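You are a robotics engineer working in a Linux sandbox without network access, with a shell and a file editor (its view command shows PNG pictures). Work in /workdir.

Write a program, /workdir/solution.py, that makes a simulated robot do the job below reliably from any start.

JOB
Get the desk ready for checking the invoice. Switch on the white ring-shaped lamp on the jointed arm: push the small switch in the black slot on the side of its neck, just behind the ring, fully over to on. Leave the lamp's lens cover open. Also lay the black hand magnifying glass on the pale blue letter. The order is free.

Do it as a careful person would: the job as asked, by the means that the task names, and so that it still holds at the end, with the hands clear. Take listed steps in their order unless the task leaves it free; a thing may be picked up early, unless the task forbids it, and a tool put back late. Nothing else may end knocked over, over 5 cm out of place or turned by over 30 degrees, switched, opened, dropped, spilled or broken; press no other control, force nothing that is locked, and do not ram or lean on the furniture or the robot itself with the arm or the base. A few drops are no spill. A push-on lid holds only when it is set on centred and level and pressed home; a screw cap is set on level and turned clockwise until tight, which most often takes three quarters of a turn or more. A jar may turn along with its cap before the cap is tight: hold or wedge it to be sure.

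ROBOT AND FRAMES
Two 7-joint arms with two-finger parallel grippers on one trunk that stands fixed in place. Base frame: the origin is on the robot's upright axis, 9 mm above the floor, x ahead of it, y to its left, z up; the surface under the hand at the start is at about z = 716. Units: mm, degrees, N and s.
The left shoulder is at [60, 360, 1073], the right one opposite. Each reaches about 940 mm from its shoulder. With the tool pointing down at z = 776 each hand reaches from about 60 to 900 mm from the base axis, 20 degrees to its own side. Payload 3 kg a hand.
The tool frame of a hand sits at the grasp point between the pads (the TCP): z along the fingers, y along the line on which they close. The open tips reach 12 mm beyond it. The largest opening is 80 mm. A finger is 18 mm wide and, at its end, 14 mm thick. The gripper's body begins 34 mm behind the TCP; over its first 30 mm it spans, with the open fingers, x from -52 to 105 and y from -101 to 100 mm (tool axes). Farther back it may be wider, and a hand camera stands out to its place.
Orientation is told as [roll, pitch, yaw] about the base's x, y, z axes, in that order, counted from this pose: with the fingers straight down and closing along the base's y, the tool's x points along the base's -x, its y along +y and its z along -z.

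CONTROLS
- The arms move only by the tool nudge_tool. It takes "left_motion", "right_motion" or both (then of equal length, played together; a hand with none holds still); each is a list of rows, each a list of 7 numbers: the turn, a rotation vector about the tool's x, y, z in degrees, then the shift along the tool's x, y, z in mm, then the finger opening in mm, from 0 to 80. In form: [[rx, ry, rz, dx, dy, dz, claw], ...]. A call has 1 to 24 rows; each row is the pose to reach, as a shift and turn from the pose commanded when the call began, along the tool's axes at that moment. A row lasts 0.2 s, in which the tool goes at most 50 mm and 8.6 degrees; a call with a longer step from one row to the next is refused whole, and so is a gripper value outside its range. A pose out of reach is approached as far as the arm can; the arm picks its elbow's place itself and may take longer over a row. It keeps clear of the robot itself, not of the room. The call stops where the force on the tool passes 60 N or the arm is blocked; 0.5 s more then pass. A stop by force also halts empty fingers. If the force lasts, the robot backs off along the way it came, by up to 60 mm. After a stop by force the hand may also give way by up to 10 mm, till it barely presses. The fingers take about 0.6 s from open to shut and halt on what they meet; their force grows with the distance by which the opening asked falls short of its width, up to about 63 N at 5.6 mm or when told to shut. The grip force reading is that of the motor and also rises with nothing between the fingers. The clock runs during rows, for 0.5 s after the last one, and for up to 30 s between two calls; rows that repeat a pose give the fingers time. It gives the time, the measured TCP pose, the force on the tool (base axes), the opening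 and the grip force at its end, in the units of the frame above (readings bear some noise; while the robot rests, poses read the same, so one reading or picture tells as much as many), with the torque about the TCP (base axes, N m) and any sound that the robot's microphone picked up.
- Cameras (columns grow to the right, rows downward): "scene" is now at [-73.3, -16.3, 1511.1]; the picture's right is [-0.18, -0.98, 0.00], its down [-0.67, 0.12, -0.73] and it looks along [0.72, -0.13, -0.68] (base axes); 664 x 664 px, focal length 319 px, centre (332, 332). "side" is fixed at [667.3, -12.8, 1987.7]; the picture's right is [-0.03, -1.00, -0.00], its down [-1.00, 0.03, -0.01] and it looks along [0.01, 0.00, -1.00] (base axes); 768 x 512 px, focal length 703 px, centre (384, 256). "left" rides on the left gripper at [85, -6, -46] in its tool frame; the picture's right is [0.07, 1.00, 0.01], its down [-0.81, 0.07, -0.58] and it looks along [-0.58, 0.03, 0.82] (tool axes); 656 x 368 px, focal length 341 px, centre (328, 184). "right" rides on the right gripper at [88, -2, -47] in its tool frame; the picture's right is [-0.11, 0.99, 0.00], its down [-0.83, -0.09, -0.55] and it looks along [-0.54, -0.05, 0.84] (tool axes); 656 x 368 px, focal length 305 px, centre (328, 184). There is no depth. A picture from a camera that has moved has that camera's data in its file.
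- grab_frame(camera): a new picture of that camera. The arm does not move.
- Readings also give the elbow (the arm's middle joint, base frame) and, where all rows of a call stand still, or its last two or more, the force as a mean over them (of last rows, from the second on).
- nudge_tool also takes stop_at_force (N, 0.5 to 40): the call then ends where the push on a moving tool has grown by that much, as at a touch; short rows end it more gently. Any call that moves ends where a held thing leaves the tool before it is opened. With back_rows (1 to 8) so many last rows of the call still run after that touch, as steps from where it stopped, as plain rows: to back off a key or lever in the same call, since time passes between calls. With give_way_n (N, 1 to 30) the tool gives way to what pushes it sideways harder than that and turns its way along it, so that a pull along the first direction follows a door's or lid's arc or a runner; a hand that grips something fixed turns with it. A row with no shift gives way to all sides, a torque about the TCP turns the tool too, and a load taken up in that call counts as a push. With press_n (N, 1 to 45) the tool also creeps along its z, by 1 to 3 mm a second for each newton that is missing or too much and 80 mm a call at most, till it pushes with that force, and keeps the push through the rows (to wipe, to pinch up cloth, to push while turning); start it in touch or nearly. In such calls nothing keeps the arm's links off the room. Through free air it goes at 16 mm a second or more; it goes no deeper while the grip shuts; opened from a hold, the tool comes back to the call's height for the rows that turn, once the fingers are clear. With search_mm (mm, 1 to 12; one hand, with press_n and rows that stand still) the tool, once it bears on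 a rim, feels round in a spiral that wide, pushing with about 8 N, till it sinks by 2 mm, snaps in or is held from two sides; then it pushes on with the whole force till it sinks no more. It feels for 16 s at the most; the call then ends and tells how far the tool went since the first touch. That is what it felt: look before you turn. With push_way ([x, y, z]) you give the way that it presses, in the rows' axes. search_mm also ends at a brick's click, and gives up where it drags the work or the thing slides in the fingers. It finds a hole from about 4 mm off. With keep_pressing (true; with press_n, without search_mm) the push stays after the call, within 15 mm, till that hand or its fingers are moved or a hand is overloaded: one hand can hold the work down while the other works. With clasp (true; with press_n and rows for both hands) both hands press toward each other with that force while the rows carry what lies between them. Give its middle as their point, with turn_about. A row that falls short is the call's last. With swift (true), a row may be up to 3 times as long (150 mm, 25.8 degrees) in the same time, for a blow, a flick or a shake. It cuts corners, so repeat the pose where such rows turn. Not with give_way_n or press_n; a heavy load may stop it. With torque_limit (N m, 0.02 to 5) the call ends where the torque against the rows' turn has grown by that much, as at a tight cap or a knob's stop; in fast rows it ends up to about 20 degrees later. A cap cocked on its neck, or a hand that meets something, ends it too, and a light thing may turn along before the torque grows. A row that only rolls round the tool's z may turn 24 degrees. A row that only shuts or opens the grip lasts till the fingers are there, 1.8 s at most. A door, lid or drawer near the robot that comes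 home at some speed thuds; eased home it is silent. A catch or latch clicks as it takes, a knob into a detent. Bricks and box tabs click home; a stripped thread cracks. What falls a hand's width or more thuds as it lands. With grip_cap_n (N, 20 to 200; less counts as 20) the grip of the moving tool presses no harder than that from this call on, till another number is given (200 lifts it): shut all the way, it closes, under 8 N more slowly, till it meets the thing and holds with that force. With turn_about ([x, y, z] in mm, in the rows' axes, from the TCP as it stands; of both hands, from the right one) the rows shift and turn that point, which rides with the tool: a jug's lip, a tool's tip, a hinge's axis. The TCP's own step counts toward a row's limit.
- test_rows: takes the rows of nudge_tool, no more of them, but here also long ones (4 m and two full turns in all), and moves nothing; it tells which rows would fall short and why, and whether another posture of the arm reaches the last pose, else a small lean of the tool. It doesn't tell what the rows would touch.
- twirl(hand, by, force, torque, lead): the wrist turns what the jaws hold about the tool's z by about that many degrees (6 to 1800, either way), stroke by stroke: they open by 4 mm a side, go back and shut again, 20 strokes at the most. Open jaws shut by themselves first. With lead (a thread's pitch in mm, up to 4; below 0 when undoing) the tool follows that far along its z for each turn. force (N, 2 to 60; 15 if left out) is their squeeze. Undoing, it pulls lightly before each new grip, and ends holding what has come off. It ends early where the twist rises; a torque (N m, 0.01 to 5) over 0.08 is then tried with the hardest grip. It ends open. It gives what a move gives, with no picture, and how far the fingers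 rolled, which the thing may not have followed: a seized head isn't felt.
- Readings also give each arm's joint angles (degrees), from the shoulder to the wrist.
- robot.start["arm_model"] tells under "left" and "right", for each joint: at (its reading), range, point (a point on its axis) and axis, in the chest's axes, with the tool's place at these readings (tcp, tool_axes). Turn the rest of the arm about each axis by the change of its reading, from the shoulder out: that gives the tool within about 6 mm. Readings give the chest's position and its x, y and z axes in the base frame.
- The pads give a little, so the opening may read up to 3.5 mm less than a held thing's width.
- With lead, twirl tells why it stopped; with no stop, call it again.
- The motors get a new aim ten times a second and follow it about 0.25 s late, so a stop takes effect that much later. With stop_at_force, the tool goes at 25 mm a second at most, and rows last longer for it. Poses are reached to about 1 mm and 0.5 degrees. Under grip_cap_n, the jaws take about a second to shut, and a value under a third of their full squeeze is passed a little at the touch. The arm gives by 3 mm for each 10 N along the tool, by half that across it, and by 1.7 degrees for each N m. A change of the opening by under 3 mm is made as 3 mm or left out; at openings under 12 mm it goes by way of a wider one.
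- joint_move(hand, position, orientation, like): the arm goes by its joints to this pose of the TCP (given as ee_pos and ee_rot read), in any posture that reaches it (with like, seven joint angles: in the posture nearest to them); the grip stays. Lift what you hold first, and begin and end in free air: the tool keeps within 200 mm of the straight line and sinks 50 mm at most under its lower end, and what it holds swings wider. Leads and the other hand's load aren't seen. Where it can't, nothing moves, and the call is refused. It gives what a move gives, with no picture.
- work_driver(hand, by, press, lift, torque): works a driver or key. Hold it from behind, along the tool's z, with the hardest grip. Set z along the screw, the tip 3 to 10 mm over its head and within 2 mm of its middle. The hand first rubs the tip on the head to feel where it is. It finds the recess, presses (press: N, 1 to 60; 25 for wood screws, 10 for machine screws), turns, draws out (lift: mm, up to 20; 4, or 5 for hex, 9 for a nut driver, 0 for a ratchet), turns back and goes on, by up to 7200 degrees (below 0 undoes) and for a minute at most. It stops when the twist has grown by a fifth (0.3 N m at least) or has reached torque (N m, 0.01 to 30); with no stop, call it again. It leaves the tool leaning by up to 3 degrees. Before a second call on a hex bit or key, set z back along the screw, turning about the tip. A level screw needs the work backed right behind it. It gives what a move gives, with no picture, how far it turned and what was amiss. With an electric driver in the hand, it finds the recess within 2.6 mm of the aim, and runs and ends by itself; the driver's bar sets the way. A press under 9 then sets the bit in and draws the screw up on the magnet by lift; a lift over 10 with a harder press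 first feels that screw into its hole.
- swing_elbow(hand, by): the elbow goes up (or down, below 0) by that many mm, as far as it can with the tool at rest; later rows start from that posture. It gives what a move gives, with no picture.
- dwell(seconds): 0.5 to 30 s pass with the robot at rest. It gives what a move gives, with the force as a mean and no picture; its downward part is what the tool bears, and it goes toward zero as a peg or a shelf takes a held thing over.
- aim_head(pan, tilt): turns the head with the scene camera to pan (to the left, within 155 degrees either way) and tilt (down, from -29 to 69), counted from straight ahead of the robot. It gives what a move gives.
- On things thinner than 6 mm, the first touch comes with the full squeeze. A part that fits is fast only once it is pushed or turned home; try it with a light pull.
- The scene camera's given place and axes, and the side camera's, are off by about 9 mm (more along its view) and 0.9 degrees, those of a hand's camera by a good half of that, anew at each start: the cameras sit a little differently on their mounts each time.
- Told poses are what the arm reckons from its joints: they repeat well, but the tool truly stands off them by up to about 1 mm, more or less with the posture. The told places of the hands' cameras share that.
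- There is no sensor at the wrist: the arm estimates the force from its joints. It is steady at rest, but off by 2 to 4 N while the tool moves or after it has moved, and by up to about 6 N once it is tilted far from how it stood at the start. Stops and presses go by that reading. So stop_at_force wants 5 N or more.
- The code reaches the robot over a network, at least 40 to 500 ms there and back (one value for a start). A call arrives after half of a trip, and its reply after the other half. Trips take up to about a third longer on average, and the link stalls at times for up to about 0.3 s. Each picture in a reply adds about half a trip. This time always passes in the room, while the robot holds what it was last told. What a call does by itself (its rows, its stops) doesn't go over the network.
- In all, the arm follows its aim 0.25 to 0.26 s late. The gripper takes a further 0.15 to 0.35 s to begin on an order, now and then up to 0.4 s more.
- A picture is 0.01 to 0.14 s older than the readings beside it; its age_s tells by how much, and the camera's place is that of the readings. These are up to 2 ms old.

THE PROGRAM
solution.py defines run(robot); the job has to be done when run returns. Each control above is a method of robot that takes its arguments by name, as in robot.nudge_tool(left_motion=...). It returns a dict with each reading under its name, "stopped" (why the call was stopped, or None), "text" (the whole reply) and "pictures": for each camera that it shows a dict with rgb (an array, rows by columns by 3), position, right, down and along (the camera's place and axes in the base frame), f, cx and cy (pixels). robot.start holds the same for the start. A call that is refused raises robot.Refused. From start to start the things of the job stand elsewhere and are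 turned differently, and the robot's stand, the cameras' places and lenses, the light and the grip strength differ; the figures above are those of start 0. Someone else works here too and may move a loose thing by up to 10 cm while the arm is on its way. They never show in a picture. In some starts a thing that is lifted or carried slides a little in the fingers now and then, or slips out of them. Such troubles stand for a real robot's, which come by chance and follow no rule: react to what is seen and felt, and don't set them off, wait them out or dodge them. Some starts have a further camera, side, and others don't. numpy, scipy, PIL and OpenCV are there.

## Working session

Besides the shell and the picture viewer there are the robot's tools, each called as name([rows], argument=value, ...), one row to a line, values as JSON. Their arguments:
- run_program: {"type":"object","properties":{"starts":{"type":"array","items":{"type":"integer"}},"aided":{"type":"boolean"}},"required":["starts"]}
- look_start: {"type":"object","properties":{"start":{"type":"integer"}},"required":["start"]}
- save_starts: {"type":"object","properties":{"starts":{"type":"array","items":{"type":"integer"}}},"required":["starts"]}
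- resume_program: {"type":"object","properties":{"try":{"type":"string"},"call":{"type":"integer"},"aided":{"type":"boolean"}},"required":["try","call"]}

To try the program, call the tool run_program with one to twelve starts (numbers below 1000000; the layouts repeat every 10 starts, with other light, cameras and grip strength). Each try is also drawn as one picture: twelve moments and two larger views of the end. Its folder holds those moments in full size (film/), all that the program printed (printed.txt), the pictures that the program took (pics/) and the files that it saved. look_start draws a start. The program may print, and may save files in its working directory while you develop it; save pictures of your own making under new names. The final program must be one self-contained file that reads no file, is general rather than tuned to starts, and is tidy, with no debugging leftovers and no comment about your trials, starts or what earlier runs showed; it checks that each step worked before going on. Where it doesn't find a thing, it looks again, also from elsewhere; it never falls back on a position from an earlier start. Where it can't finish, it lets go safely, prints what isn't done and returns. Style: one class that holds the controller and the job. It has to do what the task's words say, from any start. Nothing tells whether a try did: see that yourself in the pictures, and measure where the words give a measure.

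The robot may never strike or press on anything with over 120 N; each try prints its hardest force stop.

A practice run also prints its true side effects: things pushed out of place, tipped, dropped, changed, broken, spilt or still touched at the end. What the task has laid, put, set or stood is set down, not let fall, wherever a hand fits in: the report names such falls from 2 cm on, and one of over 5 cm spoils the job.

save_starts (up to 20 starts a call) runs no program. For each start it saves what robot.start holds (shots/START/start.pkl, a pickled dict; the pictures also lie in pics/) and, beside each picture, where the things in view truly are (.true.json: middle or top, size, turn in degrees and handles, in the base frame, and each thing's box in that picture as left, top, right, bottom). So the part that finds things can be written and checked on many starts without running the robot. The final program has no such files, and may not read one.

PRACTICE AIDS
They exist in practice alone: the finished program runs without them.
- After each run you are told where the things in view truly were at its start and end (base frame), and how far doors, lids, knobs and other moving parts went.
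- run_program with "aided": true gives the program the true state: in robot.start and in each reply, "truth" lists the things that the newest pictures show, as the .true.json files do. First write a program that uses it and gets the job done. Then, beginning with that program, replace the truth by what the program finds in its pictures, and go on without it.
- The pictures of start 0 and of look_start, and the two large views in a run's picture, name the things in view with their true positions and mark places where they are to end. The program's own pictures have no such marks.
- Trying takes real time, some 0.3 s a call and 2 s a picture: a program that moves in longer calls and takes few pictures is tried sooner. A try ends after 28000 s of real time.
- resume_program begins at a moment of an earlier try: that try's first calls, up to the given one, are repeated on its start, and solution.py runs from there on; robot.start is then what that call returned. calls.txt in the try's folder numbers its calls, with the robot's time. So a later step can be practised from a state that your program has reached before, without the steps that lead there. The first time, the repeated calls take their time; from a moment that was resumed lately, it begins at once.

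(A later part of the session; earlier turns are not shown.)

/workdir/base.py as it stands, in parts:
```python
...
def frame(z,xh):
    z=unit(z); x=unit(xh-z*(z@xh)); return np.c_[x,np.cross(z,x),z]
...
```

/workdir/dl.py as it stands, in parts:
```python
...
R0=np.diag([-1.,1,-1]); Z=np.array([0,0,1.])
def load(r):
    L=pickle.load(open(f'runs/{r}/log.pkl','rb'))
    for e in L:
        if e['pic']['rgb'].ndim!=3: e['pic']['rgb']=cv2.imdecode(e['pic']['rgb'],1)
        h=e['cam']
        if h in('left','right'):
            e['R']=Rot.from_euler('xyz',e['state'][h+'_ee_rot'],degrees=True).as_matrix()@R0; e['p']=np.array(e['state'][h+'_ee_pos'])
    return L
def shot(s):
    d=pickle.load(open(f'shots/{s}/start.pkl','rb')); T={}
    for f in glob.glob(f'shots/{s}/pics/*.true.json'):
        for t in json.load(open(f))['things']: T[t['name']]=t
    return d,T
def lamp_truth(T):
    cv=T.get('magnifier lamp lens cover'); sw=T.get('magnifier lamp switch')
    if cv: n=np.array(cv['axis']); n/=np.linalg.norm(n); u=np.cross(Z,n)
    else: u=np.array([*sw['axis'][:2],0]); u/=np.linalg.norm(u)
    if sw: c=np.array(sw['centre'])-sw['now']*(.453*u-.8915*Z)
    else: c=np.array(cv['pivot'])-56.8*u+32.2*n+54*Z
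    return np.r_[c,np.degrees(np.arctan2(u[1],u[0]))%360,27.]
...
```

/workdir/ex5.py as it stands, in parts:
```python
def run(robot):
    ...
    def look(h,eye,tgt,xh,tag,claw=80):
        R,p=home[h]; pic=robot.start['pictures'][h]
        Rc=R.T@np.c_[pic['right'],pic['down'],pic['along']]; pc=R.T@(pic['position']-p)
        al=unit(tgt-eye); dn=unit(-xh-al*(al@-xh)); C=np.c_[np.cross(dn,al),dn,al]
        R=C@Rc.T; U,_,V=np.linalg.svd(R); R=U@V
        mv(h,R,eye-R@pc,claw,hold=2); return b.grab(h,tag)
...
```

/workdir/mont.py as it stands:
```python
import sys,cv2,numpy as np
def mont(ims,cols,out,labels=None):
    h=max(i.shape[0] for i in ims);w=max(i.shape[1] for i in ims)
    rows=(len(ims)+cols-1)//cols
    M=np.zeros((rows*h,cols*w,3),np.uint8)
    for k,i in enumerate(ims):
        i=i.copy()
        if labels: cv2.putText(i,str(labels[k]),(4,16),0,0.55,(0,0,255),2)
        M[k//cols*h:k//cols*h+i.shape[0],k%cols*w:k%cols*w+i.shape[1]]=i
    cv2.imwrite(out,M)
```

run_program(starts=[14,12,13,15,16,17], aided=true)

```text
start 14: the program ran to its end; ended at 75 s after 59 calls; force stops 1, the hardest at 73 N; side effects: none; picture: runs/006_start14/film.png
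truly, at the start (base frame, mm): magnifier lamp switch middle [738.0, -490.0, 1089.0], slid to 0.0 (shut 0.0, open 14.0); magnifying glass middle [167.0, -816.0, 738.0], turned -139.0 degrees; blue letter middle [394.0, -767.0, 732.0], turned -36.0 degrees; magnifier lamp lens cover middle [627.0, -511.0, 1083.0], turned to 107.0 degrees (shut 0.0, open 110.0); magnifier lamp head middle [681.0, -516.0, 978.0], turned to 10.0 degrees (shut -80.0, open 40.0)
truly, at the end (base frame, mm): magnifier lamp switch middle [728.0, -489.0, 1062.0], slid to 14.0 (shut 0.0, open 14.0); magnifying glass middle [107.0, -825.0, 738.0], turned -138.0 degrees; blue letter middle [395.0, -766.0, 732.0], turned -36.0 degrees; sponge middle [269.0, -864.0, 746.0]; paid stamp middle [492.0, -834.0, 765.0], turned -133.0 degrees; received stamp middle [537.0, -786.0, 764.0], turned -133.0 degrees; ink pad middle [353.0, -930.0, 735.0], turned -123.0 degrees; cream letter middle [553.0, -583.0, 731.0], turned -129.0 degrees; desk pad middle [632.0, -668.0, 728.0], turned -133.0 degrees; magnifier lamp lens cover middle [623.0, -510.0, 1066.0], turned to 106.9 degrees (shut 0.0, open 110.0); music disc middle [667.0, -779.0, 732.0], turned -152.0 degrees; magnifier lamp head middle [679.0, -516.0, 963.0], turned to 9.9 degrees (shut -80.0, open 40.0); letter scale pan middle [680.0, -461.0, 836.0], slid to 52.0 (shut -2.0, open 52.0); letter scale middle [682.0, -464.0, 768.0], turned -133.0 degrees
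truly, parts that move: magnifier lamp switch slides from 0 (shut) to 14 (open) mm: 0 at the start, 0 to 14 on the way, 14 at the end; magnifier lamp lens cover turns from 0 (shut) to 110 (open) degrees: 107 at the start, 106.9 to 107 on the way, 106.9 at the end; magnifier lamp head turns from -80 (shut) to 40 (open) degrees: 10 at the start, 9.9 to 10 on the way, 9.9 at the end; magnifier lamp upper arm turns from -15 (shut) to 85 (open) degrees: -15 at the start, -15 to -15 on the way, -15 at the end; letter scale pan slides from -2 (shut) to 52 (open) mm: 35.9 at the start, 35.9 to 52 on the way, 52 at the end; radio power switch slides from 0 (shut) to 14 (open) mm: 0 at the start, 0 to 0 on the way, 0 at the end; radio volume dial turns from 0 (shut) to 240 (open) degrees: 0 at the start, 0 to 0 on the way, 0 at the end; magnifier lamp lower arm turns from -5 (shut) to 60 (open) degrees: 55 at the start, 55 to 56.5 on the way, 56.5 at the end
 -10:9 -4:8 0:9 2:10 4:10 6:9 8:1 [3.7, 39.5, 7.0, 83.1, -84.7, 105.5, -83.4]
t 54.2 right err [-0.  -1.8  7.7] 0.5 F [0.6, 2.1, 5.5] w 56.1 q [-40.3, 29.1, -25.6, 140.2, 42.1, 17.8, 35.2] stopped in row 1 (right hand): the force on the tool passed its limit at 73 N (the readings are from after the stop); the commanded pose is now the measured one []
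touch 29.799999999999955
grip 3.4 0.1 [1.3, -0.5, 1.4]
0.0 0 [729.0, 747.0] 729.0
set -5.5

start 12: the program ran to its end; ended at 84 s after 54 calls; force stops 0; side effects: none; picture: runs/006_start12/film.png
truly, at the start (base frame, mm): magnifier lamp switch middle [802.0, 268.0, 1079.0], slid to 0.0 (shut 0.0, open 14.0); magnifying glass middle [533.0, -309.0, 729.0], turned 1.0 degrees; blue letter middle [765.0, -128.0, 722.0], turned -92.0 degrees; magnifier lamp lens cover middle [742.0, 170.0, 1070.0], turned to 103.6 degrees (shut 0.0, open 110.0); magnifier lamp head middle [784.0, 207.0, 969.0], turned to 10.0 degrees (shut -80.0, open 40.0); magnifier lamp upper arm middle [935.0, 344.0, 1166.0], turned to -15.0 degrees (shut -15.0, open 85.0); letter scale pan middle [740.0, 247.0, 843.0], slid to 35.9 (shut -2.0, open 52.0)
truly, at the end (base frame, mm): magnifier lamp switch middle [797.0, 264.0, 1066.0], slid to 14.0 (shut 0.0, open 14.0); magnifying glass middle [760.0, -134.0, 733.0], turned 58.0 degrees; blue letter middle [766.0, -128.0, 722.0], turned -91.0 degrees; paid stamp middle [891.0, -148.0, 755.0], turned -85.0 degrees; received stamp middle [885.0, -81.0, 754.0], turned -85.0 degrees; sponge middle [752.0, -366.0, 736.0]; cream letter middle [746.0, 69.0, 722.0], turned -81.0 degrees; desk pad middle [861.0, 70.0, 718.0], turned -85.0 degrees; ink pad middle [884.0, -374.0, 725.0], turned -71.0 degrees; magnifier lamp lens cover middle [741.0, 170.0, 1070.0], turned to 103.5 degrees (shut 0.0, open 110.0); magnifier lamp head middle [784.0, 208.0, 968.0], turned to 10.0 degrees (shut -80.0, open 40.0); music disc middle [967.0, 21.0, 722.0], turned -104.0 degrees; letter scale pan middle [740.0, 247.0, 842.0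], slid to 36.3 (shut -2.0, open 52.0); letter scale middle [744.0, 247.0, 759.0], turned -85.0 degrees
truly, parts that move: magnifier lamp switch slides from 0 (shut) to 14 (open) mm: 0 at the start, 0 to 14 on the way, 14 at the end; magnifier lamp lens cover turns from 0 (shut) to 110 (open) degrees: 103.6 at the start, 103.5 to 103.6 on the way, 103.5 at the end; magnifier lamp head turns from -80 (shut) to 40 (open) degrees: 10 at the start, 10 to 10 on the way, 10 at the end; magnifier lamp upper arm turns from -15 (shut) to 85 (open) degrees: -15 at the start, -15 to -15 on the way, -15 at the end; letter scale pan slides from -2 (shut) to 52 (open) mm: 35.9 at the start, 35.9 to 36.3 on the way, 36.3 at the end; radio power switch slides from 0 (shut) to 14 (open) mm: 0 at the start, 0 to 0 on the way, 0 at the end; radio volume dial turns from 0 (shut) to 240 (open) degrees: 0 at the start, 0 to 0 on the way, 0 at the end; magnifier lamp lower arm turns from -5 (shut) to 60 (open) degrees: 55 at the start, 55 to 55 on the way, 55 at the end
 -10:5 -4:2 [6.6, 24.7, -11.5, 105.6, 119.2, 64.7, 71.8]
touch 11.899999999999977
grip 20.6 30.2 [-0.5, -0.5, 0.9]
20.6 1 [760.0, 780.0] 720.0
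set 4.300000000000068

start 13: the program ran to its end; ended at 79 s after 54 calls; force stops 0; side effects: none; picture: runs/006_start13/film.png
truly, at the start (base frame, mm): magnifier lamp switch middle [816.0, 271.0, 1089.0], slid to 0.0 (shut 0.0, open 14.0); magnifying glass middle [565.0, 27.0, 738.0], turned -82.0 degrees; blue letter middle [780.0, -110.0, 732.0], turned -89.0 degrees; magnifier lamp lens cover middle [752.0, 171.0, 1074.0], turned to 98.2 degrees (shut 0.0, open 110.0)
truly, at the end (base frame, mm): magnifier lamp switch middle [811.0, 267.0, 1076.0], slid to 14.0 (shut 0.0, open 14.0); magnifying glass middle [773.0, -115.0, 742.0], turned -122.0 degrees; blue letter middle [781.0, -109.0, 732.0], turned -89.0 degrees; paid stamp middle [904.0, -144.0, 764.0], turned -85.0 degrees; received stamp middle [898.0, -78.0, 764.0], turned -85.0 degrees; sponge middle [726.0, -327.0, 745.0]; cream letter middle [764.0, 73.0, 731.0], turned -81.0 degrees; ink pad middle [880.0, -321.0, 734.0], turned -37.0 degrees; desk pad middle [875.0, 74.0, 727.0], turned -85.0 degrees; magnifier lamp lens cover middle [752.0, 170.0, 1074.0], turned to 98.2 degrees (shut 0.0, open 110.0); magnifier lamp head middle [797.0, 211.0, 978.0], turned to 10.0 degrees (shut -80.0, open 40.0); music disc middle [976.0, 25.0, 731.0], turned -104.0 degrees; letter scale pan middle [757.0, 251.0, 852.0], slid to 35.8 (shut -2.0, open 52.0); letter scale middle [761.0, 251.0, 768.0], turned -85.0 degrees
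truly, parts that move: magnifier lamp switch slides from 0 (shut) to 14 (open) mm: 0 at the start, 0 to 14 on the way, 14 at the end; magnifier lamp lens cover turns from 0 (shut) to 110 (open) degrees: 98.2 at the start, 98.2 to 98.2 on the way, 98.2 at the end; magnifier lamp upper arm turns from -15 (shut) to 85 (open) degrees: -15 at the start, -15 to -15 on the way, -15 at the end; magnifier lamp head turns from -80 (shut) to 40 (open) degrees: 10 at the start, 10 to 10 on the way, 10 at the end; letter scale pan slides from -2 (shut) to 52 (open) mm: 35.5 at the start, 35.5 to 35.8 on the way, 35.8 at the end; radio power switch slides from 0 (shut) to 14 (open) mm: 0 at the start, 0 to 0 on the way, 0 at the end; radio volume dial turns from 0 (shut) to 240 (open) degrees: 0 at the start, 0 to 0 on the way, 0 at the end; magnifier lamp lower arm turns from -5 (shut) to 60 (open) degrees: 55 at the start, 55 to 55 on the way, 55 at the end
 -10:2 -4:-0 [-0.9, 25.8, -3.0, 101.8, 116.2, 61.7, 73.1]
touch 11.899999999999977
grip 27.9 0.1 [-1.1, -0.7, 1.8]
21.4 0 [770.0, 789.0] 729.0
set 3.8999999999999773

start 15: the program ran to its end; ended at 87 s after 59 calls; force stops 0; side effects: none; picture: runs/006_start15/film.png
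truly, at the start (base frame, mm): magnifier lamp switch middle [696.0, 299.0, 1087.0], slid to 0.0 (shut 0.0, open 14.0); magnifying glass middle [404.0, -172.0, 737.0], turned 153.0 degrees; blue letter middle [653.0, -80.0, 730.0], turned 89.0 degrees; magnifier lamp lens cover middle [630.0, 205.0, 1078.0], turned to 104.3 degrees (shut 0.0, open 110.0); magnifier lamp head middle [674.0, 240.0, 976.0], turned to 10.0 degrees (shut -80.0, open 40.0); magnifier lamp upper arm middle [833.0, 366.0, 1174.0], turned to -15.0 degrees (shut -15.0, open 85.0); letter scale pan middle [633.0, 288.0, 851.0], slid to 35.9 (shut -2.0, open 52.0)
truly, at the end (base frame, mm): magnifier lamp switch middle [687.0, 290.0, 1059.0], slid to 14.0 (shut 0.0, open 14.0); magnifying glass middle [647.0, -82.0, 741.0], turned -126.0 degrees; blue letter middle [656.0, -79.0, 730.0], turned 90.0 degrees; sponge middle [570.0, -274.0, 744.0]; paid stamp middle [763.0, -128.0, 763.0], turned -89.0 degrees; received stamp middle [762.0, -59.0, 762.0], turned -89.0 degrees; ink pad middle [729.0, -279.0, 733.0], turned -82.0 degrees; cream letter middle [629.0, 104.0, 729.0], turned -84.0 degrees; desk pad middle [747.0, 99.0, 726.0], turned -89.0 degrees; magnifier lamp lens cover middle [627.0, 200.0, 1062.0], turned to 104.1 degrees (shut 0.0, open 110.0); magnifier lamp head middle [672.0, 236.0, 961.0], turned to 9.1 degrees (shut -80.0, open 40.0); music disc middle [849.0, 42.0, 730.0], turned -108.0 degrees; letter scale pan middle [634.0, 288.0, 834.0], slid to 52.0 (shut -2.0, open 52.0); letter scale middle [637.0, 288.0, 767.0], turned -88.0 degrees
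truly, parts that move: magnifier lamp switch slides from 0 (shut) to 14 (open) mm: 0 at the start, 0 to 14 on the way, 14 at the end; magnifier lamp lens cover turns from 0 (shut) to 110 (open) degrees: 104.3 at the start, 104.1 to 104.3 on the way, 104.1 at the end; magnifier lamp head turns from -80 (shut) to 40 (open) degrees: 10 at the start, 9.1 to 10 on the way, 9.1 at the end; magnifier lamp upper arm turns from -15 (shut) to 85 (open) degrees: -15 at the start, -15 to -15 on the way, -15 at the end; letter scale pan slides from -2 (shut) to 52 (open) mm: 35.9 at the start, 35.9 to 52 on the way, 52 at the end; radio power switch slides from 0 (shut) to 14 (open) mm: 0 at the start, 0 to 0 on the way, 0 at the end; radio volume dial turns from 0 (shut) to 240 (open) degrees: 0 at the start, 0 to 0 on the way, 0 at the end; magnifier lamp lower arm turns from -5 (shut) to 60 (open) degrees: 55 at the start, 55 to 56.6 on the way, 56.6 at the end
 -10:3 -4:3 0:5 2:9 4:16 6:18 8:4 [25.8, 12.3, -36.2, 127.4, 115.0, 76.0, 68.4]
touch 12.700000000000045
grip 20.5 20.8 [-1.6, 1.0, -3.0]
20.3 0 [769.0, 789.0] 727.0
set 4.099999999999909

start 16: the program ran to its end; ended at 86 s after 59 calls; force stops 1, the hardest at 64 N; side effects: none; picture: runs/006_start16/film.png
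truly, at the start (base frame, mm): magnifier lamp switch middle [809.0, 219.0, 1080.0], slid to 0.0 (shut 0.0, open 14.0); magnifying glass middle [504.0, -233.0, 730.0], turned 31.0 degrees; blue letter middle [741.0, -148.0, 723.0], turned -89.0 degrees
truly, at the end (base frame, mm): magnifier lamp switch middle [801.0, 212.0, 1053.0], slid to 14.0 (shut 0.0, open 14.0); magnifying glass middle [531.0, -267.0, 730.0], turned 30.0 degrees; blue letter middle [743.0, -147.0, 723.0], turned -88.0 degrees; sponge middle [700.0, -362.0, 737.0]; received stamp middle [873.0, -137.0, 755.0], turned -89.0 degrees; paid stamp middle [874.0, -206.0, 756.0], turned -89.0 degrees; cream letter middle [746.0, 24.0, 723.0], turned -85.0 degrees; ink pad middle [834.0, -378.0, 726.0], turned -138.0 degrees; magnifier lamp lens cover middle [739.0, 121.0, 1052.0], turned to 101.9 degrees (shut 0.0, open 110.0); desk pad middle [859.0, 18.0, 719.0], turned -89.0 degrees; magnifier lamp head middle [786.0, 159.0, 954.0], turned to 9.9 degrees (shut -80.0, open 40.0); music disc middle [957.0, -38.0, 723.0], turned -108.0 degrees; letter scale pan middle [751.0, 206.0, 827.0], slid to 52.0 (shut -2.0, open 52.0); letter scale middle [755.0, 206.0, 760.0], turned -89.0 degrees
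truly, parts that move: magnifier lamp switch slides from 0 (shut) to 14 (open) mm: 0 at the start, 0 to 14 on the way, 14 at the end; magnifier lamp lens cover turns from 0 (shut) to 110 (open) degrees: 102.1 at the start, 101.9 to 102.1 on the way, 101.9 at the end; magnifier lamp upper arm turns from -15 (shut) to 85 (open) degrees: -15 at the start, -15 to -15 on the way, -15 at the end; magnifier lamp head turns from -80 (shut) to 40 (open) degrees: 10 at the start, 9.9 to 10 on the way, 9.9 at the end; letter scale pan slides from -2 (shut) to 52 (open) mm: 35.5 at the start, 35.5 to 52 on the way, 52 at the end; radio power switch slides from 0 (shut) to 14 (open) mm: 0 at the start, 0 to 0 on the way, 0 at the end; radio volume dial turns from 0 (shut) to 240 (open) degrees: 0 at the start, 0 to 0 on the way, 0 at the end; magnifier lamp lower arm turns from -5 (shut) to 60 (open) degrees: 55 at the start, 55 to 56.5 on the way, 56.5 at the end
 -10:7 -4:9 0:9 2:10 4:8 6:8 8:2 [-22.2, 29.7, 27.7, 102.1, 109.4, 52.2, 66.8]
t 64.6 right err [-0.1 -0.1  8.1] 0.5 F [-0.8, 0.9, 4.9] w 55.9 q [19.1, 24.6, -2.9, 147.3, 5.5, 8.1, -19.8] stopped in row 1 (right hand): the force on the tool passed its limit at 64 N (the readings are from after the stop); the commanded pose is now the measured one []
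touch 30.0
grip 28.5 0.0 [0.5, -0.7, -1.1]
0.0 0 [721.0, 740.0] 721.0
set -5.5

start 17: the program ran to its end; ended at 111 s after 59 calls; force stops 0; side effects: none; picture: runs/006_start17/film.png
truly, at the start (base frame, mm): magnifier lamp switch middle [668.0, 387.0, 1076.0], slid to 0.0 (shut 0.0, open 14.0); magnifying glass middle [446.0, -245.0, 726.0], turned 95.0 degrees; blue letter middle [649.0, 22.0, 719.0], turned -76.0 degrees; magnifier lamp lens cover middle [607.0, 288.0, 1066.0], turned to 102.4 degrees (shut 0.0, open 110.0); magnifier lamp head middle [650.0, 327.0, 966.0], turned to 10.0 degrees (shut -80.0, open 40.0); magnifier lamp upper arm middle [800.0, 464.0, 1163.0], turned to -15.0 degrees (shut -15.0, open 85.0); letter scale pan middle [610.0, 375.0, 840.0], slid to 35.4 (shut -2.0, open 52.0)
truly, at the end (base frame, mm): magnifier lamp switch middle [660.0, 380.0, 1049.0], slid to 14.0 (shut 0.0, open 14.0); magnifying glass middle [644.0, 18.0, 730.0], turned 59.0 degrees; blue letter middle [651.0, 24.0, 719.0], turned -74.0 degrees; paid stamp middle [764.0, -35.0, 752.0], turned -86.0 degrees; received stamp middle [758.0, 35.0, 752.0], turned -86.0 degrees; sponge middle [600.0, -223.0, 733.0]; cream letter middle [618.0, 190.0, 719.0], turned -81.0 degrees; ink pad middle [746.0, -215.0, 722.0], turned -75.0 degrees; desk pad middle [735.0, 193.0, 715.0], turned -86.0 degrees; magnifier lamp lens cover middle [604.0, 285.0, 1048.0], turned to 102.1 degrees (shut 0.0, open 110.0); magnifier lamp head middle [648.0, 326.0, 950.0], turned to 9.8 degrees (shut -80.0, open 40.0); music disc middle [835.0, 141.0, 719.0], turned -105.0 degrees; letter scale pan middle [612.0, 375.0, 823.0], slid to 52.0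 (shut -2.0, open 52.0); letter scale middle [615.0, 375.0, 755.0], turned -85.0 degrees; disc player play key middle [973.0, 147.0, 757.0], slid to -0.0 (shut 0.0, open 2.0)
truly, parts that move: magnifier lamp switch slides from 0 (shut) to 14 (open) mm: 0 at the start, 0 to 14 on the way, 14 at the end; magnifier lamp lens cover turns from 0 (shut) to 110 (open) degrees: 102.4 at the start, 102.1 to 102.4 on the way, 102.1 at the end; magnifier lamp head turns from -80 (shut) to 40 (open) degrees: 10 at the start, 9.8 to 10 on the way, 9.8 at the end; magnifier lamp upper arm turns from -15 (shut) to 85 (open) degrees: -15 at the start, -15 to -15 on the way, -15 at the end; letter scale pan slides from -2 (shut) to 52 (open) mm: 35.4 at the start, 35.4 to 52 on the way, 52 at the end; radio power switch slides from 0 (shut) to 14 (open) mm: 0 at the start, 0 to 0 on the way, 0 at the end; radio volume dial turns from 0 (shut) to 240 (open) degrees: 0 at the start, 0 to 0 on the way, 0 at the end; magnifier lamp lower arm turns from -5 (shut) to 60 (open) degrees: 55 at the start, 55 to 56.5 on the way, 56.5 at the end
 -10:5 -4:6 0:7 2:10 4:16 6:14 8:4 [17.1, 11.4, -38.1, 130.4, 109.5, 81.5, 67.8]
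touch 12.5
grip 22.6 27.1 [-0.1, 0.5, 0.6]
22.6 1 [757.0, 778.0] 716.0
set 3.5
```

```bash
cd /workdir; python3 -c "
from dl import *
from mont import mont
ims=[];lab=[]
for s in (14,12,13,15,16,17):
    L=load(f'006_start{s}')
    if s in(14,16): print([(e['tag'],e['state']['t'],e['truth']['magnifying glass']['centre'][:2]) for e in L if e['tag'] in('M0','M1','G')])
    for e in L:
        if e['tag'] in(('D1','M1') if s in(14,16) else ('D1','D2','P1') if s in(12,15) else ('D0','D2','P0') if s==13 else ()): ims.append(cv2.resize(e['pic']['rgb'][:,:,::-1],None,fx=.85,fy=.85,interpolation=cv2.INTER_AREA)); lab.append(f'{s} {e[\"tag\"]}')
mont(ims,3,'v/a.png',lab)
"
```

```text
[('M0', 48.8, [167.0, -816.0]), ('M1', 51.6, [167.0, -816.0]), ('M1', 53.1, [106.0, -824.0]), ('G', 57.7, [107.0, -825.0])]
[('M0', 58.7, [504.0, -233.0]), ('M1', 61.0, [504.0, -233.0]), ('M1', 63.0, [530.0, -265.0]), ('G', 68.9, [531.0, -267.0])]
```

View /workdir/v/a.png

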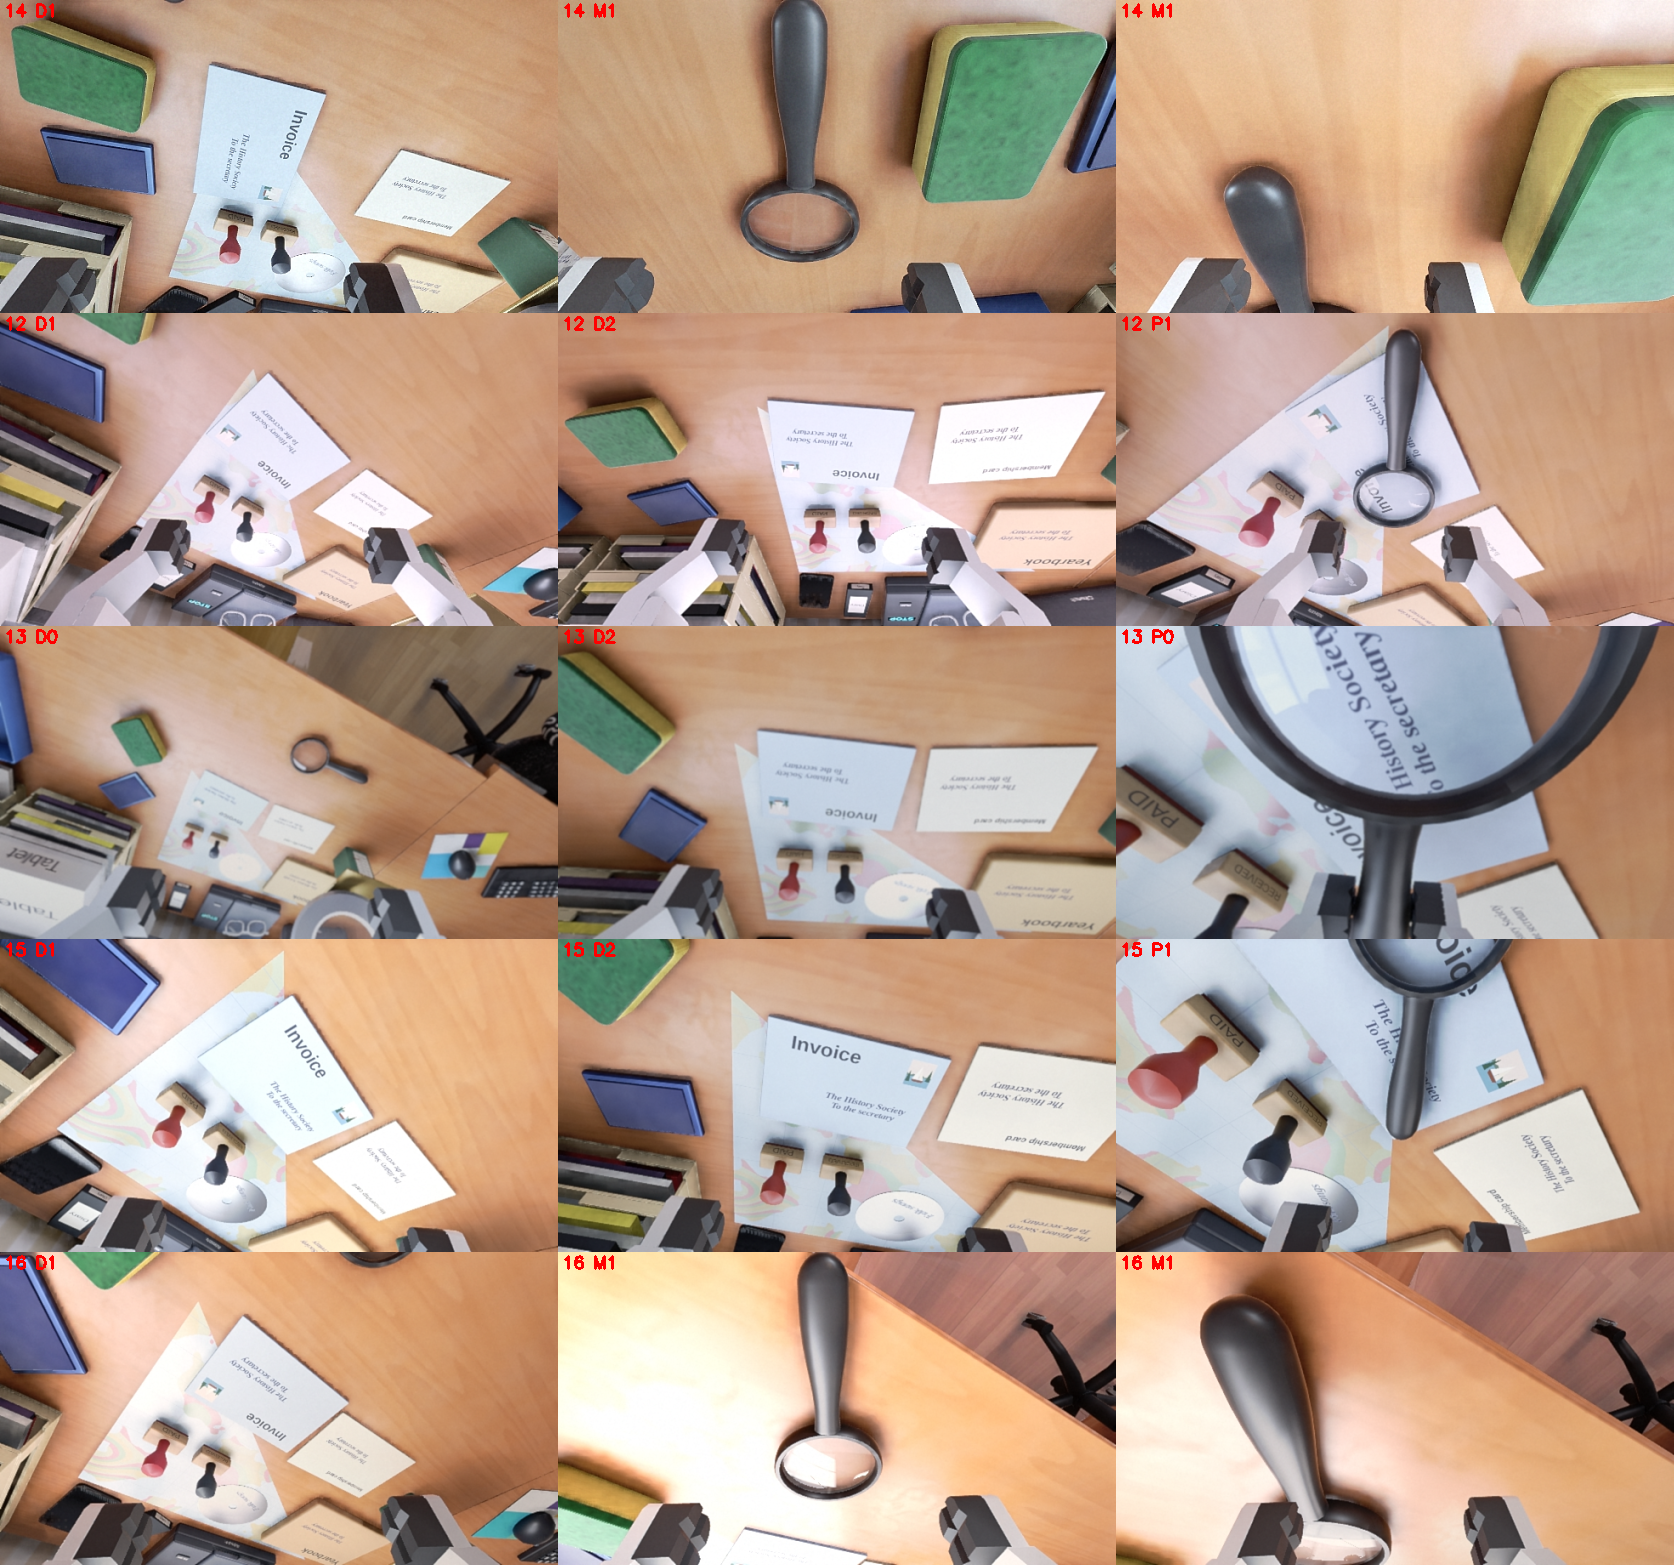

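```bash
cd /workdir
cat > vis.py <<'E'
"""Switch on the ring lamp and lay the hand magnifier on the pale blue letter.

Units are mm, degrees and N. Places are in the base frame unless said otherwise.
"""
from types import SimpleNamespace

import cv2
import numpy as np
from scipy import ndimage
from scipy.optimize import least_squares
from scipy.spatial.transform import Rotation

HANDS = ("left", "right")
UP = np.array([0.0, 0.0, 1.0])
TOOL_DOWN = np.diag([-1.0, 1.0, -1.0])
TIP = 12.0                  # the finger tips reach this far beyond the TCP
ROUGH_DESK_Z = 720.0        # only the middle of the searches; the height is measured

# The lamp head is measured from its switch knob at "off": along the slot toward
# the ring, out of the neck's side, and out of the ring's front.
ALONG, OUT, FRONT = np.eye(3)
RING_MIDDLE = np.array([139.7, -31.4, 0.0])
KNUCKLE_FACE = np.array([-43.7, -17.4, 56.8])
COVER_HINGE = np.array([73.8, -31.4, 26.1])
COVER_WAY = np.array([-0.225, 0.0, 0.974])
SLOT_FACE = -3.2
SWITCH_TRAVEL = 14.0

LETTER_SIZE = (162.0, 114.0)
GLASS_MID_HEIGHT = 9.0


# ---------------------------------------------------------------- geometry

def unit(vector):
    vector = np.asarray(vector, float)
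    return vector / np.maximum(np.linalg.norm(vector, axis=-1, keepdims=True), 1e-9)


def heading(angle):
    """The level unit vector at this angle from the x axis."""
    angle = np.radians(angle)
    return np.stack([np.cos(angle), np.sin(angle), np.zeros_like(angle)], -1)


def angle_of(vector):
    return np.degrees(np.arctan2(vector[..., 1], vector[..., 0]))


def wrap(angle):
    return (angle + 180.0) % 360.0 - 180.0


def level_distance(a, b):
    return np.linalg.norm((a - b)[..., :2], axis=-1)


def grid(*ranges):
    """Every combination of the given values, one to a row."""
    return np.stack(np.meshgrid(*ranges, indexing="ij"), -1).reshape(-1, len(ranges)).astype(float)


def line(start, end, count):
    """Points along a straight edge, each with its tangent."""
    points = np.linspace(start, end, count)
    return np.stack([points, np.broadcast_to(unit(points[-1] - points[0]), points.shape)], 1)


def arc(middle, first, second, radius, span, count):
    """Points along a round edge, each with its tangent."""
    t = np.radians(np.linspace(*span, count))[:, None]
    return np.stack([middle + radius * (np.cos(t) * first + np.sin(t) * second),
                     np.cos(t) * second - np.sin(t) * first], 1)


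# ---------------------------------------------------------------- pictures

def make_view(picture, tool=None, opening=None):
    """A picture with its camera. In a hand's picture the fingers are masked out."""
    rgb = np.asarray(picture["rgb"], np.float32)
    view = SimpleNamespace(
        rgb=rgb, eye=np.array(picture["position"], float), f=picture["f"],
        axes=np.column_stack([picture["right"], picture["down"], picture["along"]]),
        centre=np.array([picture["cx"], picture["cy"]]) - 0.5,
        tool=tool, opening=opening, valid=np.ones(rgb.shape[:2], np.float32))
    if tool is not None:
        for side in (-1, 1):
            finger = np.vstack([grid([-14, 14], [-5, 19], [16, -4]), grid([-16, 16], [0, 36], [-30])])
            finger[:, 1] = side * (finger[:, 1] + opening / 2)
            corners = project(view, finger @ tool[0].T + tool[1]).astype(np.int32)
            cv2.fillConvexPoly(view.valid, cv2.convexHull(corners), 0.0)
    return view


def remounted(view, error):
    """The view with its camera shifted by error[:3] and turned by error[3:], in its own axes."""
    turn = Rotation.from_rotvec(error[3:], degrees=True).as_matrix()
    return SimpleNamespace(**{**vars(view), "eye": view.eye + view.axes @ error[:3],
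                              "axes": view.axes @ turn})


def project(view, points):
    local = (points - view.eye) @ view.axes
    return local[..., :2] / np.maximum(local[..., 2:], 1.0) * view.f + view.centre


def sample(image, pixels):
    """The image's values at any array of pixel places; zero outside it."""
    flat = np.clip(pixels.reshape(-1, 2), -9.0, 9999.0).astype(np.float32)
    padded = np.pad(flat, ((0, -len(flat) % 1024), (0, 0))).reshape(-1, 1024, 2)
    values = cv2.remap(image, padded, None, cv2.INTER_LINEAR).reshape(-1, *image.shape[2:])
    return values[:len(flat)].reshape(*pixels.shape[:-1], *image.shape[2:])


def blur(image, sigma):
    return cv2.GaussianBlur(image, (0, 0), sigma)


def gradients(image):
    return cv2.Sobel(image, -1, 1, 0, scale=0.125), cv2.Sobel(image, -1, 0, 1, scale=0.125)


def edge_field(view, spread):
    """Per pixel: the edge's doubled direction, and how plain and grey the surface is."""
    gx, gy = gradients(blur(view.rgb, 0.8))
    xx, yy, xy = (gx * gx).mean(2), (gy * gy).mean(2), (gx * gy).mean(2)
    energy = xx + yy + 12.0
    colour = blur(view.rgb, 1.0) + 8.0
    tint = np.ptp(colour, axis=2) / colour.max(2)
    plain = 12.0 / energy * np.clip((0.4 - tint) / 0.15, 0, 1) * np.clip(colour.max(2) / 45 - 1, 0, 1)
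    return blur(np.dstack([(xx - yy) / energy, 2 * xy / energy, plain]) * view.valid[..., None], spread)


def nearest_edges(image, pixels, tangents, reach):
    """For each model point the best picture edge across it: place, normal and strength."""
    normals = unit(tangents)[:, ::-1] * [1, -1]
    steps = np.arange(-reach - 1, reach + 1.01, 0.25)
    profile = sample(image, pixels[:, None] + steps[:, None] * normals[:, None])
    rise = np.linalg.norm(profile[:, 8:] - profile[:, :-8], axis=2)
    steps = steps[5:-5]
    peaks = rise[:, 1:-1] * (rise[:, 1:-1] >= np.maximum(rise[:, 2:], rise[:, :-2]))
    best = (peaks / (peaks + 25) * np.exp(-0.5 * (steps / reach) ** 2)).argmax(1)
    inside = ((pixels > reach + 2) & (pixels < np.array(image.shape[1::-1]) - reach - 3)).all(1)
    return pixels + steps[best, None] * normals, normals, peaks[np.arange(len(best)), best] * inside


# ---------------------------------------------------------------- fingers

def finger_edges(view):
    """The pads' borders and the finger tips, on the side that faces the hand's camera."""
    edges = []
    for side in (-1, 1):
        pad, seam, back = side * (view.opening / 2 + np.array([2.0, 8.4, 12.0]))
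        edges += [line([9, seam, -3], [9, seam, 9], 10), line([9, pad, 10.3], [9, back, 10.3], 8)]
    edges = np.concatenate(edges) @ view.tool[0].T
    edges[:, 0] += view.tool[1]
    return edges


def camera_shift(view):
    """How far a hand's camera sits off its told place, from where it sees the fingers."""
    grey = np.log(blur(view.rgb.mean(2), 0.8) + 10)
    inside = np.ones_like(grey)
    seam = grid([9], [-1, 1], np.arange(-3.7, 10.4, 1.0))

    def match(shifts):
        pad, back = (project(view, (seam * [1, view.opening / 2 + y, 1]) @ view.tool[0].T
                             + view.tool[1] - (shifts @ view.axes.T)[:, None]) for y in (7.7, 9.1))
        contrast = np.clip((sample(grey, back) - sample(grey, pad)) / 0.9, 0, 1) - 0.3
        seen = np.minimum(sample(inside, pad), sample(inside, back)) > 0.99
        return (contrast * seen).sum(1) - ((shifts / [8, 8, 14]) ** 2).sum(1)

    coarse = grid(np.arange(-10, 10.1, 0.5), np.arange(-10, 11), np.arange(-18, 19))
    fine = coarse[match(coarse).argmax()] + grid(*[np.arange(-1, 1.1, 0.25)] * 3)
    return fine[match(fine).argmax()]


# ---------------------------------------------------------------- the lamp

def lamp_axes(lamp):
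    """Rows ALONG, OUT, FRONT for lamp poses (x, y, z of the knob, yaw, lean from upright)."""
    ahead, lean = heading(lamp[..., 3]), np.radians(lamp[..., 4:5])
    return np.stack([np.sin(lean) * ahead - np.cos(lean) * UP, np.cross(ahead, UP),
                     np.cos(lean) * ahead + np.sin(lean) * UP], -2)


def on_lamp(lamp, points):
    origin = lamp[:3] if lamp.ndim == 1 else lamp[:, None, :3]
    return np.asarray(points, float) @ lamp_axes(lamp) + origin


def head_edges():
    """The sharp edges of the ring and of the knuckle that carries it."""
    rims = [(65.6, 19.9, (-70, 160), 30), (99.4, 9.9, (-10, 155), 24),
            (93.9, -18.8, (60, 155), 16), (62.3, -26.0, (-70, -10), 8)]
    return np.concatenate([arc(KNUCKLE_FACE, ALONG, FRONT, 17.6, (0, 345), 24)] + [
        arc(RING_MIDDLE + depth * FRONT, ALONG, OUT, radius, span, count)
        for radius, depth, span, count in rims])


def slot_edges():
    """The border of the half of the slot that lies bare while the lamp is off."""
    return np.concatenate([line([22, SLOT_FACE, -7], [22, SLOT_FACE, 7], 10),
                           line([11, SLOT_FACE, 8.8], [20, SLOT_FACE, 8.8], 8),
                           line([14, SLOT_FACE, -8.8], [20, SLOT_FACE, -8.8], 6)])


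def head_outline():
    """The head's edges as seen from afar, with its neck and its open cover."""
    return np.concatenate([
        head_edges()[::2],
        arc(RING_MIDDLE + 9.9 * FRONT, ALONG, OUT, 99.4, (-125, 50), 20),
        arc(RING_MIDDLE + 19.9 * FRONT, ALONG, OUT, 65.6, (10, 140), 8),
        arc(COVER_HINGE + 66 * COVER_WAY, COVER_WAY, OUT, 63, (25, 335), 12),
        line([-22, -57, 19], [40, -57, 19], 5), line([-22, -6, -16], [40, -6, -16], 5)])


def head_match(lamps, view, field):
    """How well each of the lamp poses explains the picture."""
    edges = head_outline()
    pixels = project(view, on_lamp(lamps, edges[:, 0]))
    tx, ty = np.moveaxis(unit(project(view, on_lamp(lamps, edges.sum(1))) - pixels), -1, 0)
    found = sample(field, pixels)
    outline = (found[..., 0] * (ty * ty - tx * tx) - found[..., 1] * 2 * tx * ty).mean(1)
    face = arc(RING_MIDDLE + 15 * FRONT, ALONG, OUT, 83, (-100, 170), 16)[:, 0]
    return outline + 0.3 * sample(field, project(view, on_lamp(lamps, face)))[..., 2].mean(1)


def lamps_from_rings(rings):
    """Lamp poses from poses that give the ring's middle in place of the knob."""
    lamps = rings.copy()
    lamps[..., :3] -= RING_MIDDLE @ lamp_axes(rings)
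    return lamps


def settle_lamp(lamp, views, fields, spread, count):
    """The best lamp pose near this one, by a narrowing random search, and its match."""
    random = np.random.default_rng(0)
    best = np.r_[on_lamp(lamp, RING_MIDDLE), lamp[3:]][None]
    for narrowing in 0.65 ** np.arange(7):
        rings = best[random.integers(len(best), size=count)]
        rings = np.vstack([best, rings + random.normal(size=(count, 5)) * spread * narrowing])
        match = np.mean([head_match(lamps_from_rings(rings), view, field)
                         for view, field in zip(views, fields)], 0)
        best = rings[np.argsort(-match)[:count // 60]]
    return lamps_from_rings(best[0]), match.max()


def find_lamp(view):
    """Search a whole picture for the lamp head. Gives its rough pose and its match."""
    rough, sharp = edge_field(view, 2.0), edge_field(view, 1.0)
    rows, columns = np.nonzero(view.valid[::3, ::3])
    rays = np.c_[(3 * np.c_[columns, rows] - view.centre) / view.f, np.ones(len(rows))] @ view.axes.T
    rays = rays[rays[:, 2] < -0.1]
    places = view.eye + rays * (ROUGH_DESK_Z + 240 - view.eye[2]) / rays[:, 2:]
    places = places[np.abs(np.linalg.norm(places[:, :2], axis=1) - 800) < 420]
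    if not len(places):
        return None, 0.0
    guesses = []
    for turn in range(-30, 76, 15):
        lamps = lamps_from_rings(np.c_[places, angle_of(-places) + turn, np.full(len(places), 27.0)])
        match = head_match(lamps, view, rough)
        guesses.append((match.max(), lamps[match.argmax()]))
    guesses.sort(key=lambda guess: -guess[0])
    return max((settle_lamp(lamp, [view], [sharp], [12, 12, 12, 8, 2], 600) for _, lamp in guesses[:4]),
               key=lambda result: result[1])


def fit_lamp(lamp, views):
    """Fit the lamp's pose and the error of the hand camera's mount to the edges in its views.

    Gives the pose, the error, and the share of the slot's border that was found where it should be.
    """
    slot = slot_edges()
    model = np.concatenate([slot, head_edges()])
    fingers = [finger_edges(view) for view in views]
    images = [blur(view.rgb, 0.8) for view in views]
    start = np.r_[lamp, np.zeros(6)]
    doubt = np.array([30, 30, 30, 8, 8, 3, 3, 3, 0.4, 0.4, 0.4])

    def pixels(x, k, ahead=0.0):
        points = np.vstack([on_lamp(x[:5], model[:, 0] + ahead * model[:, 1]),
                            fingers[k][:, 0] + ahead * fingers[k][:, 1]])
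        return project(remounted(views[k], x[5:]), points)

    def misses(x, found):
        return [((pixels(x, k) - places) * normals).sum(1) for k, (places, normals, _) in enumerate(found)]

    def residuals(x, found):
        return np.concatenate([miss[edge[2] > 7] for miss, edge in zip(misses(x, found), found)]
                              + [(x - start) / doubt])

    x = start
    for reach in (9, 6, 4, 3, 2):
        found = [nearest_edges(image, pixels(x, k), pixels(x, k, 0.1) - pixels(x, k), reach)
                 for k, image in enumerate(images)]
        x = least_squares(residuals, x, args=(found,), loss="cauchy", f_scale=reach / 4, max_nfev=20).x
    hits = [((np.abs(miss) < 1.5) & (edge[2] > 20))[:len(slot)] for miss, edge in zip(misses(x, found), found)]
    return x[:5], x[5:], np.mean(hits)


def switch_state(view, lamp):
    """'on' or 'off' by which end of the black slot lies bare; None where the picture doesn't tell."""
    patch = grid([-3, 0, 3], [SLOT_FACE], [-3, 0, 3])
    upper, lower = (np.median(sample(view.rgb, project(view, on_lamp(lamp, patch + shift * ALONG))))
                    for shift in (0.0, SWITCH_TRAVEL))
    return "on" if upper < 0.55 * lower else "off" if lower < 0.55 * upper else None
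E
cat > tv1.py <<'E'
import time,sys
from dl import shot,lamp_truth,load,Rot,R0
from vis import *
for s in map(int,sys.argv[1:]):
    d,T=shot(s); t=lamp_truth(T); t0=time.time()
    l,m=find_lamp(make_view(d['pictures']['scene'])); t1=time.time()
    sh=[camera_shift(make_view(d['pictures'][h],(Rot.from_euler('xyz',d[h+'_ee_rot'],degrees=True).as_matrix()@R0,np.array(d[h+'_ee_pos'])),d[h+'_width'])) for h in HANDS]
    print(s,np.round(l[:3]-t[:3]),np.round(wrap(l[3:]-t[3:])),round(m,2),round(t1-t0,1),*sh,round(time.time()-t1,1))
E
python3 tv1.py $(seq 0 19)
```

```text
0 [ 23. -26.   8.] [-1.  2.] 0.83 2.4 [-4.25 -5.5   3.5 ] [ 5.5 -2.  -3. ] 0.2
1 [ 14. -13. -16.] [-2. -0.] 0.76 2.1 [-4.   -2.25 -3.  ] [0.5  1.25 4.25] 0.2
2 [9. 4. 1.] [-1. -1.] 0.8 2.1 [-3.25 -2.75  5.  ] [ 3.25 -3.75 -6.75] 0.2
3 [  6.   3. -25.] [ 1. -1.] 0.8 2.3 [-0.75 -0.5  -4.  ] [-3.25  4.    1.25] 0.2
4 [-4. -1.  0.] [-1.  2.] 0.83 2.4 [-7.25 -3.75 -3.25] [-3.25  3.   -4.75] 0.2
5 [-10.   1. -22.] [-4.  0.] 0.77 2.3 [-0.25 -1.5  12.  ] [ 3.25 -2.    3.  ] 0.2
6 [ -5.  -7. -12.] [-2.  1.] 0.81 2.2 [  0.25  -5.25 -10.5 ] [-0.5 -3.   5. ] 0.2
7 [-20.  -0.   0.] [-0.  0.] 0.82 2.2 [-3.75 -5.25 11.25] [ 3.5  -1.25  3.75] 0.2
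8 [ 16.   2. -12.] [-1.  2.] 0.8 2.1 [-1.5  -2.75 -6.  ] [ 2.75 -3.5   4.5 ] 0.2
9 [-10.   1.  -0.] [ 0. -1.] 0.8 2.1 [-6.5  0.   1.5] [-4.    0.75  7.75] 0.2
10 [ 8. 16. -7.] [-1.  2.] 0.8 2.1 [ 8.   -5.75  6.  ] [-0.5 -2.  -4. ] 0.2
11 [  2.  24. -11.] [-1. -1.] 0.79 2.2 [ 2.5  0.  -1.5] [ 1.25 -1.5   7.  ] 0.2
12 [20. -6.  0.] [-2.  0.] 0.77 2.2 [-5.75  0.5   7.25] [  4.5    0.75 -15.  ] 0.2
13 [ 10. -10.  -7.] [-1.  1.] 0.79 2.0 [ 6.  -0.5 10.5] [-3.   -0.25 -2.25] 0.2
14 [11. -9. -5.] [-1. -2.] 0.77 2.0 [-2.   1.5  8.5] [4.75 1.   9.25] 0.2
15 [-7.  3. -6.] [-1.  0.] 0.8 2.3 [-1.   2.5  4.5] [ 2.75 -6.75  2.75] 0.2
16 [21. -1. -1.] [-0.  0.] 0.77 2.0 [-1. -1.  3.] [ 2.   -2.75  9.75] 0.2
17 [19.  0. -5.] [-1. -1.] 0.8 2.2 [-0.75 -3.   -3.5 ] [ 5.75 -2.5  -6.5 ] 0.2
18 [16. 23. -9.] [0. 0.] 0.76 2.1 [ 0.   -0.5   3.25] [2.5  0.   5.25] 0.2
19 [  5.  -1. -14.] [-0. -2.] 0.79 2.4 [-6.    2.75  7.25] [ 0.25  0.   -1.75] 0.2
```

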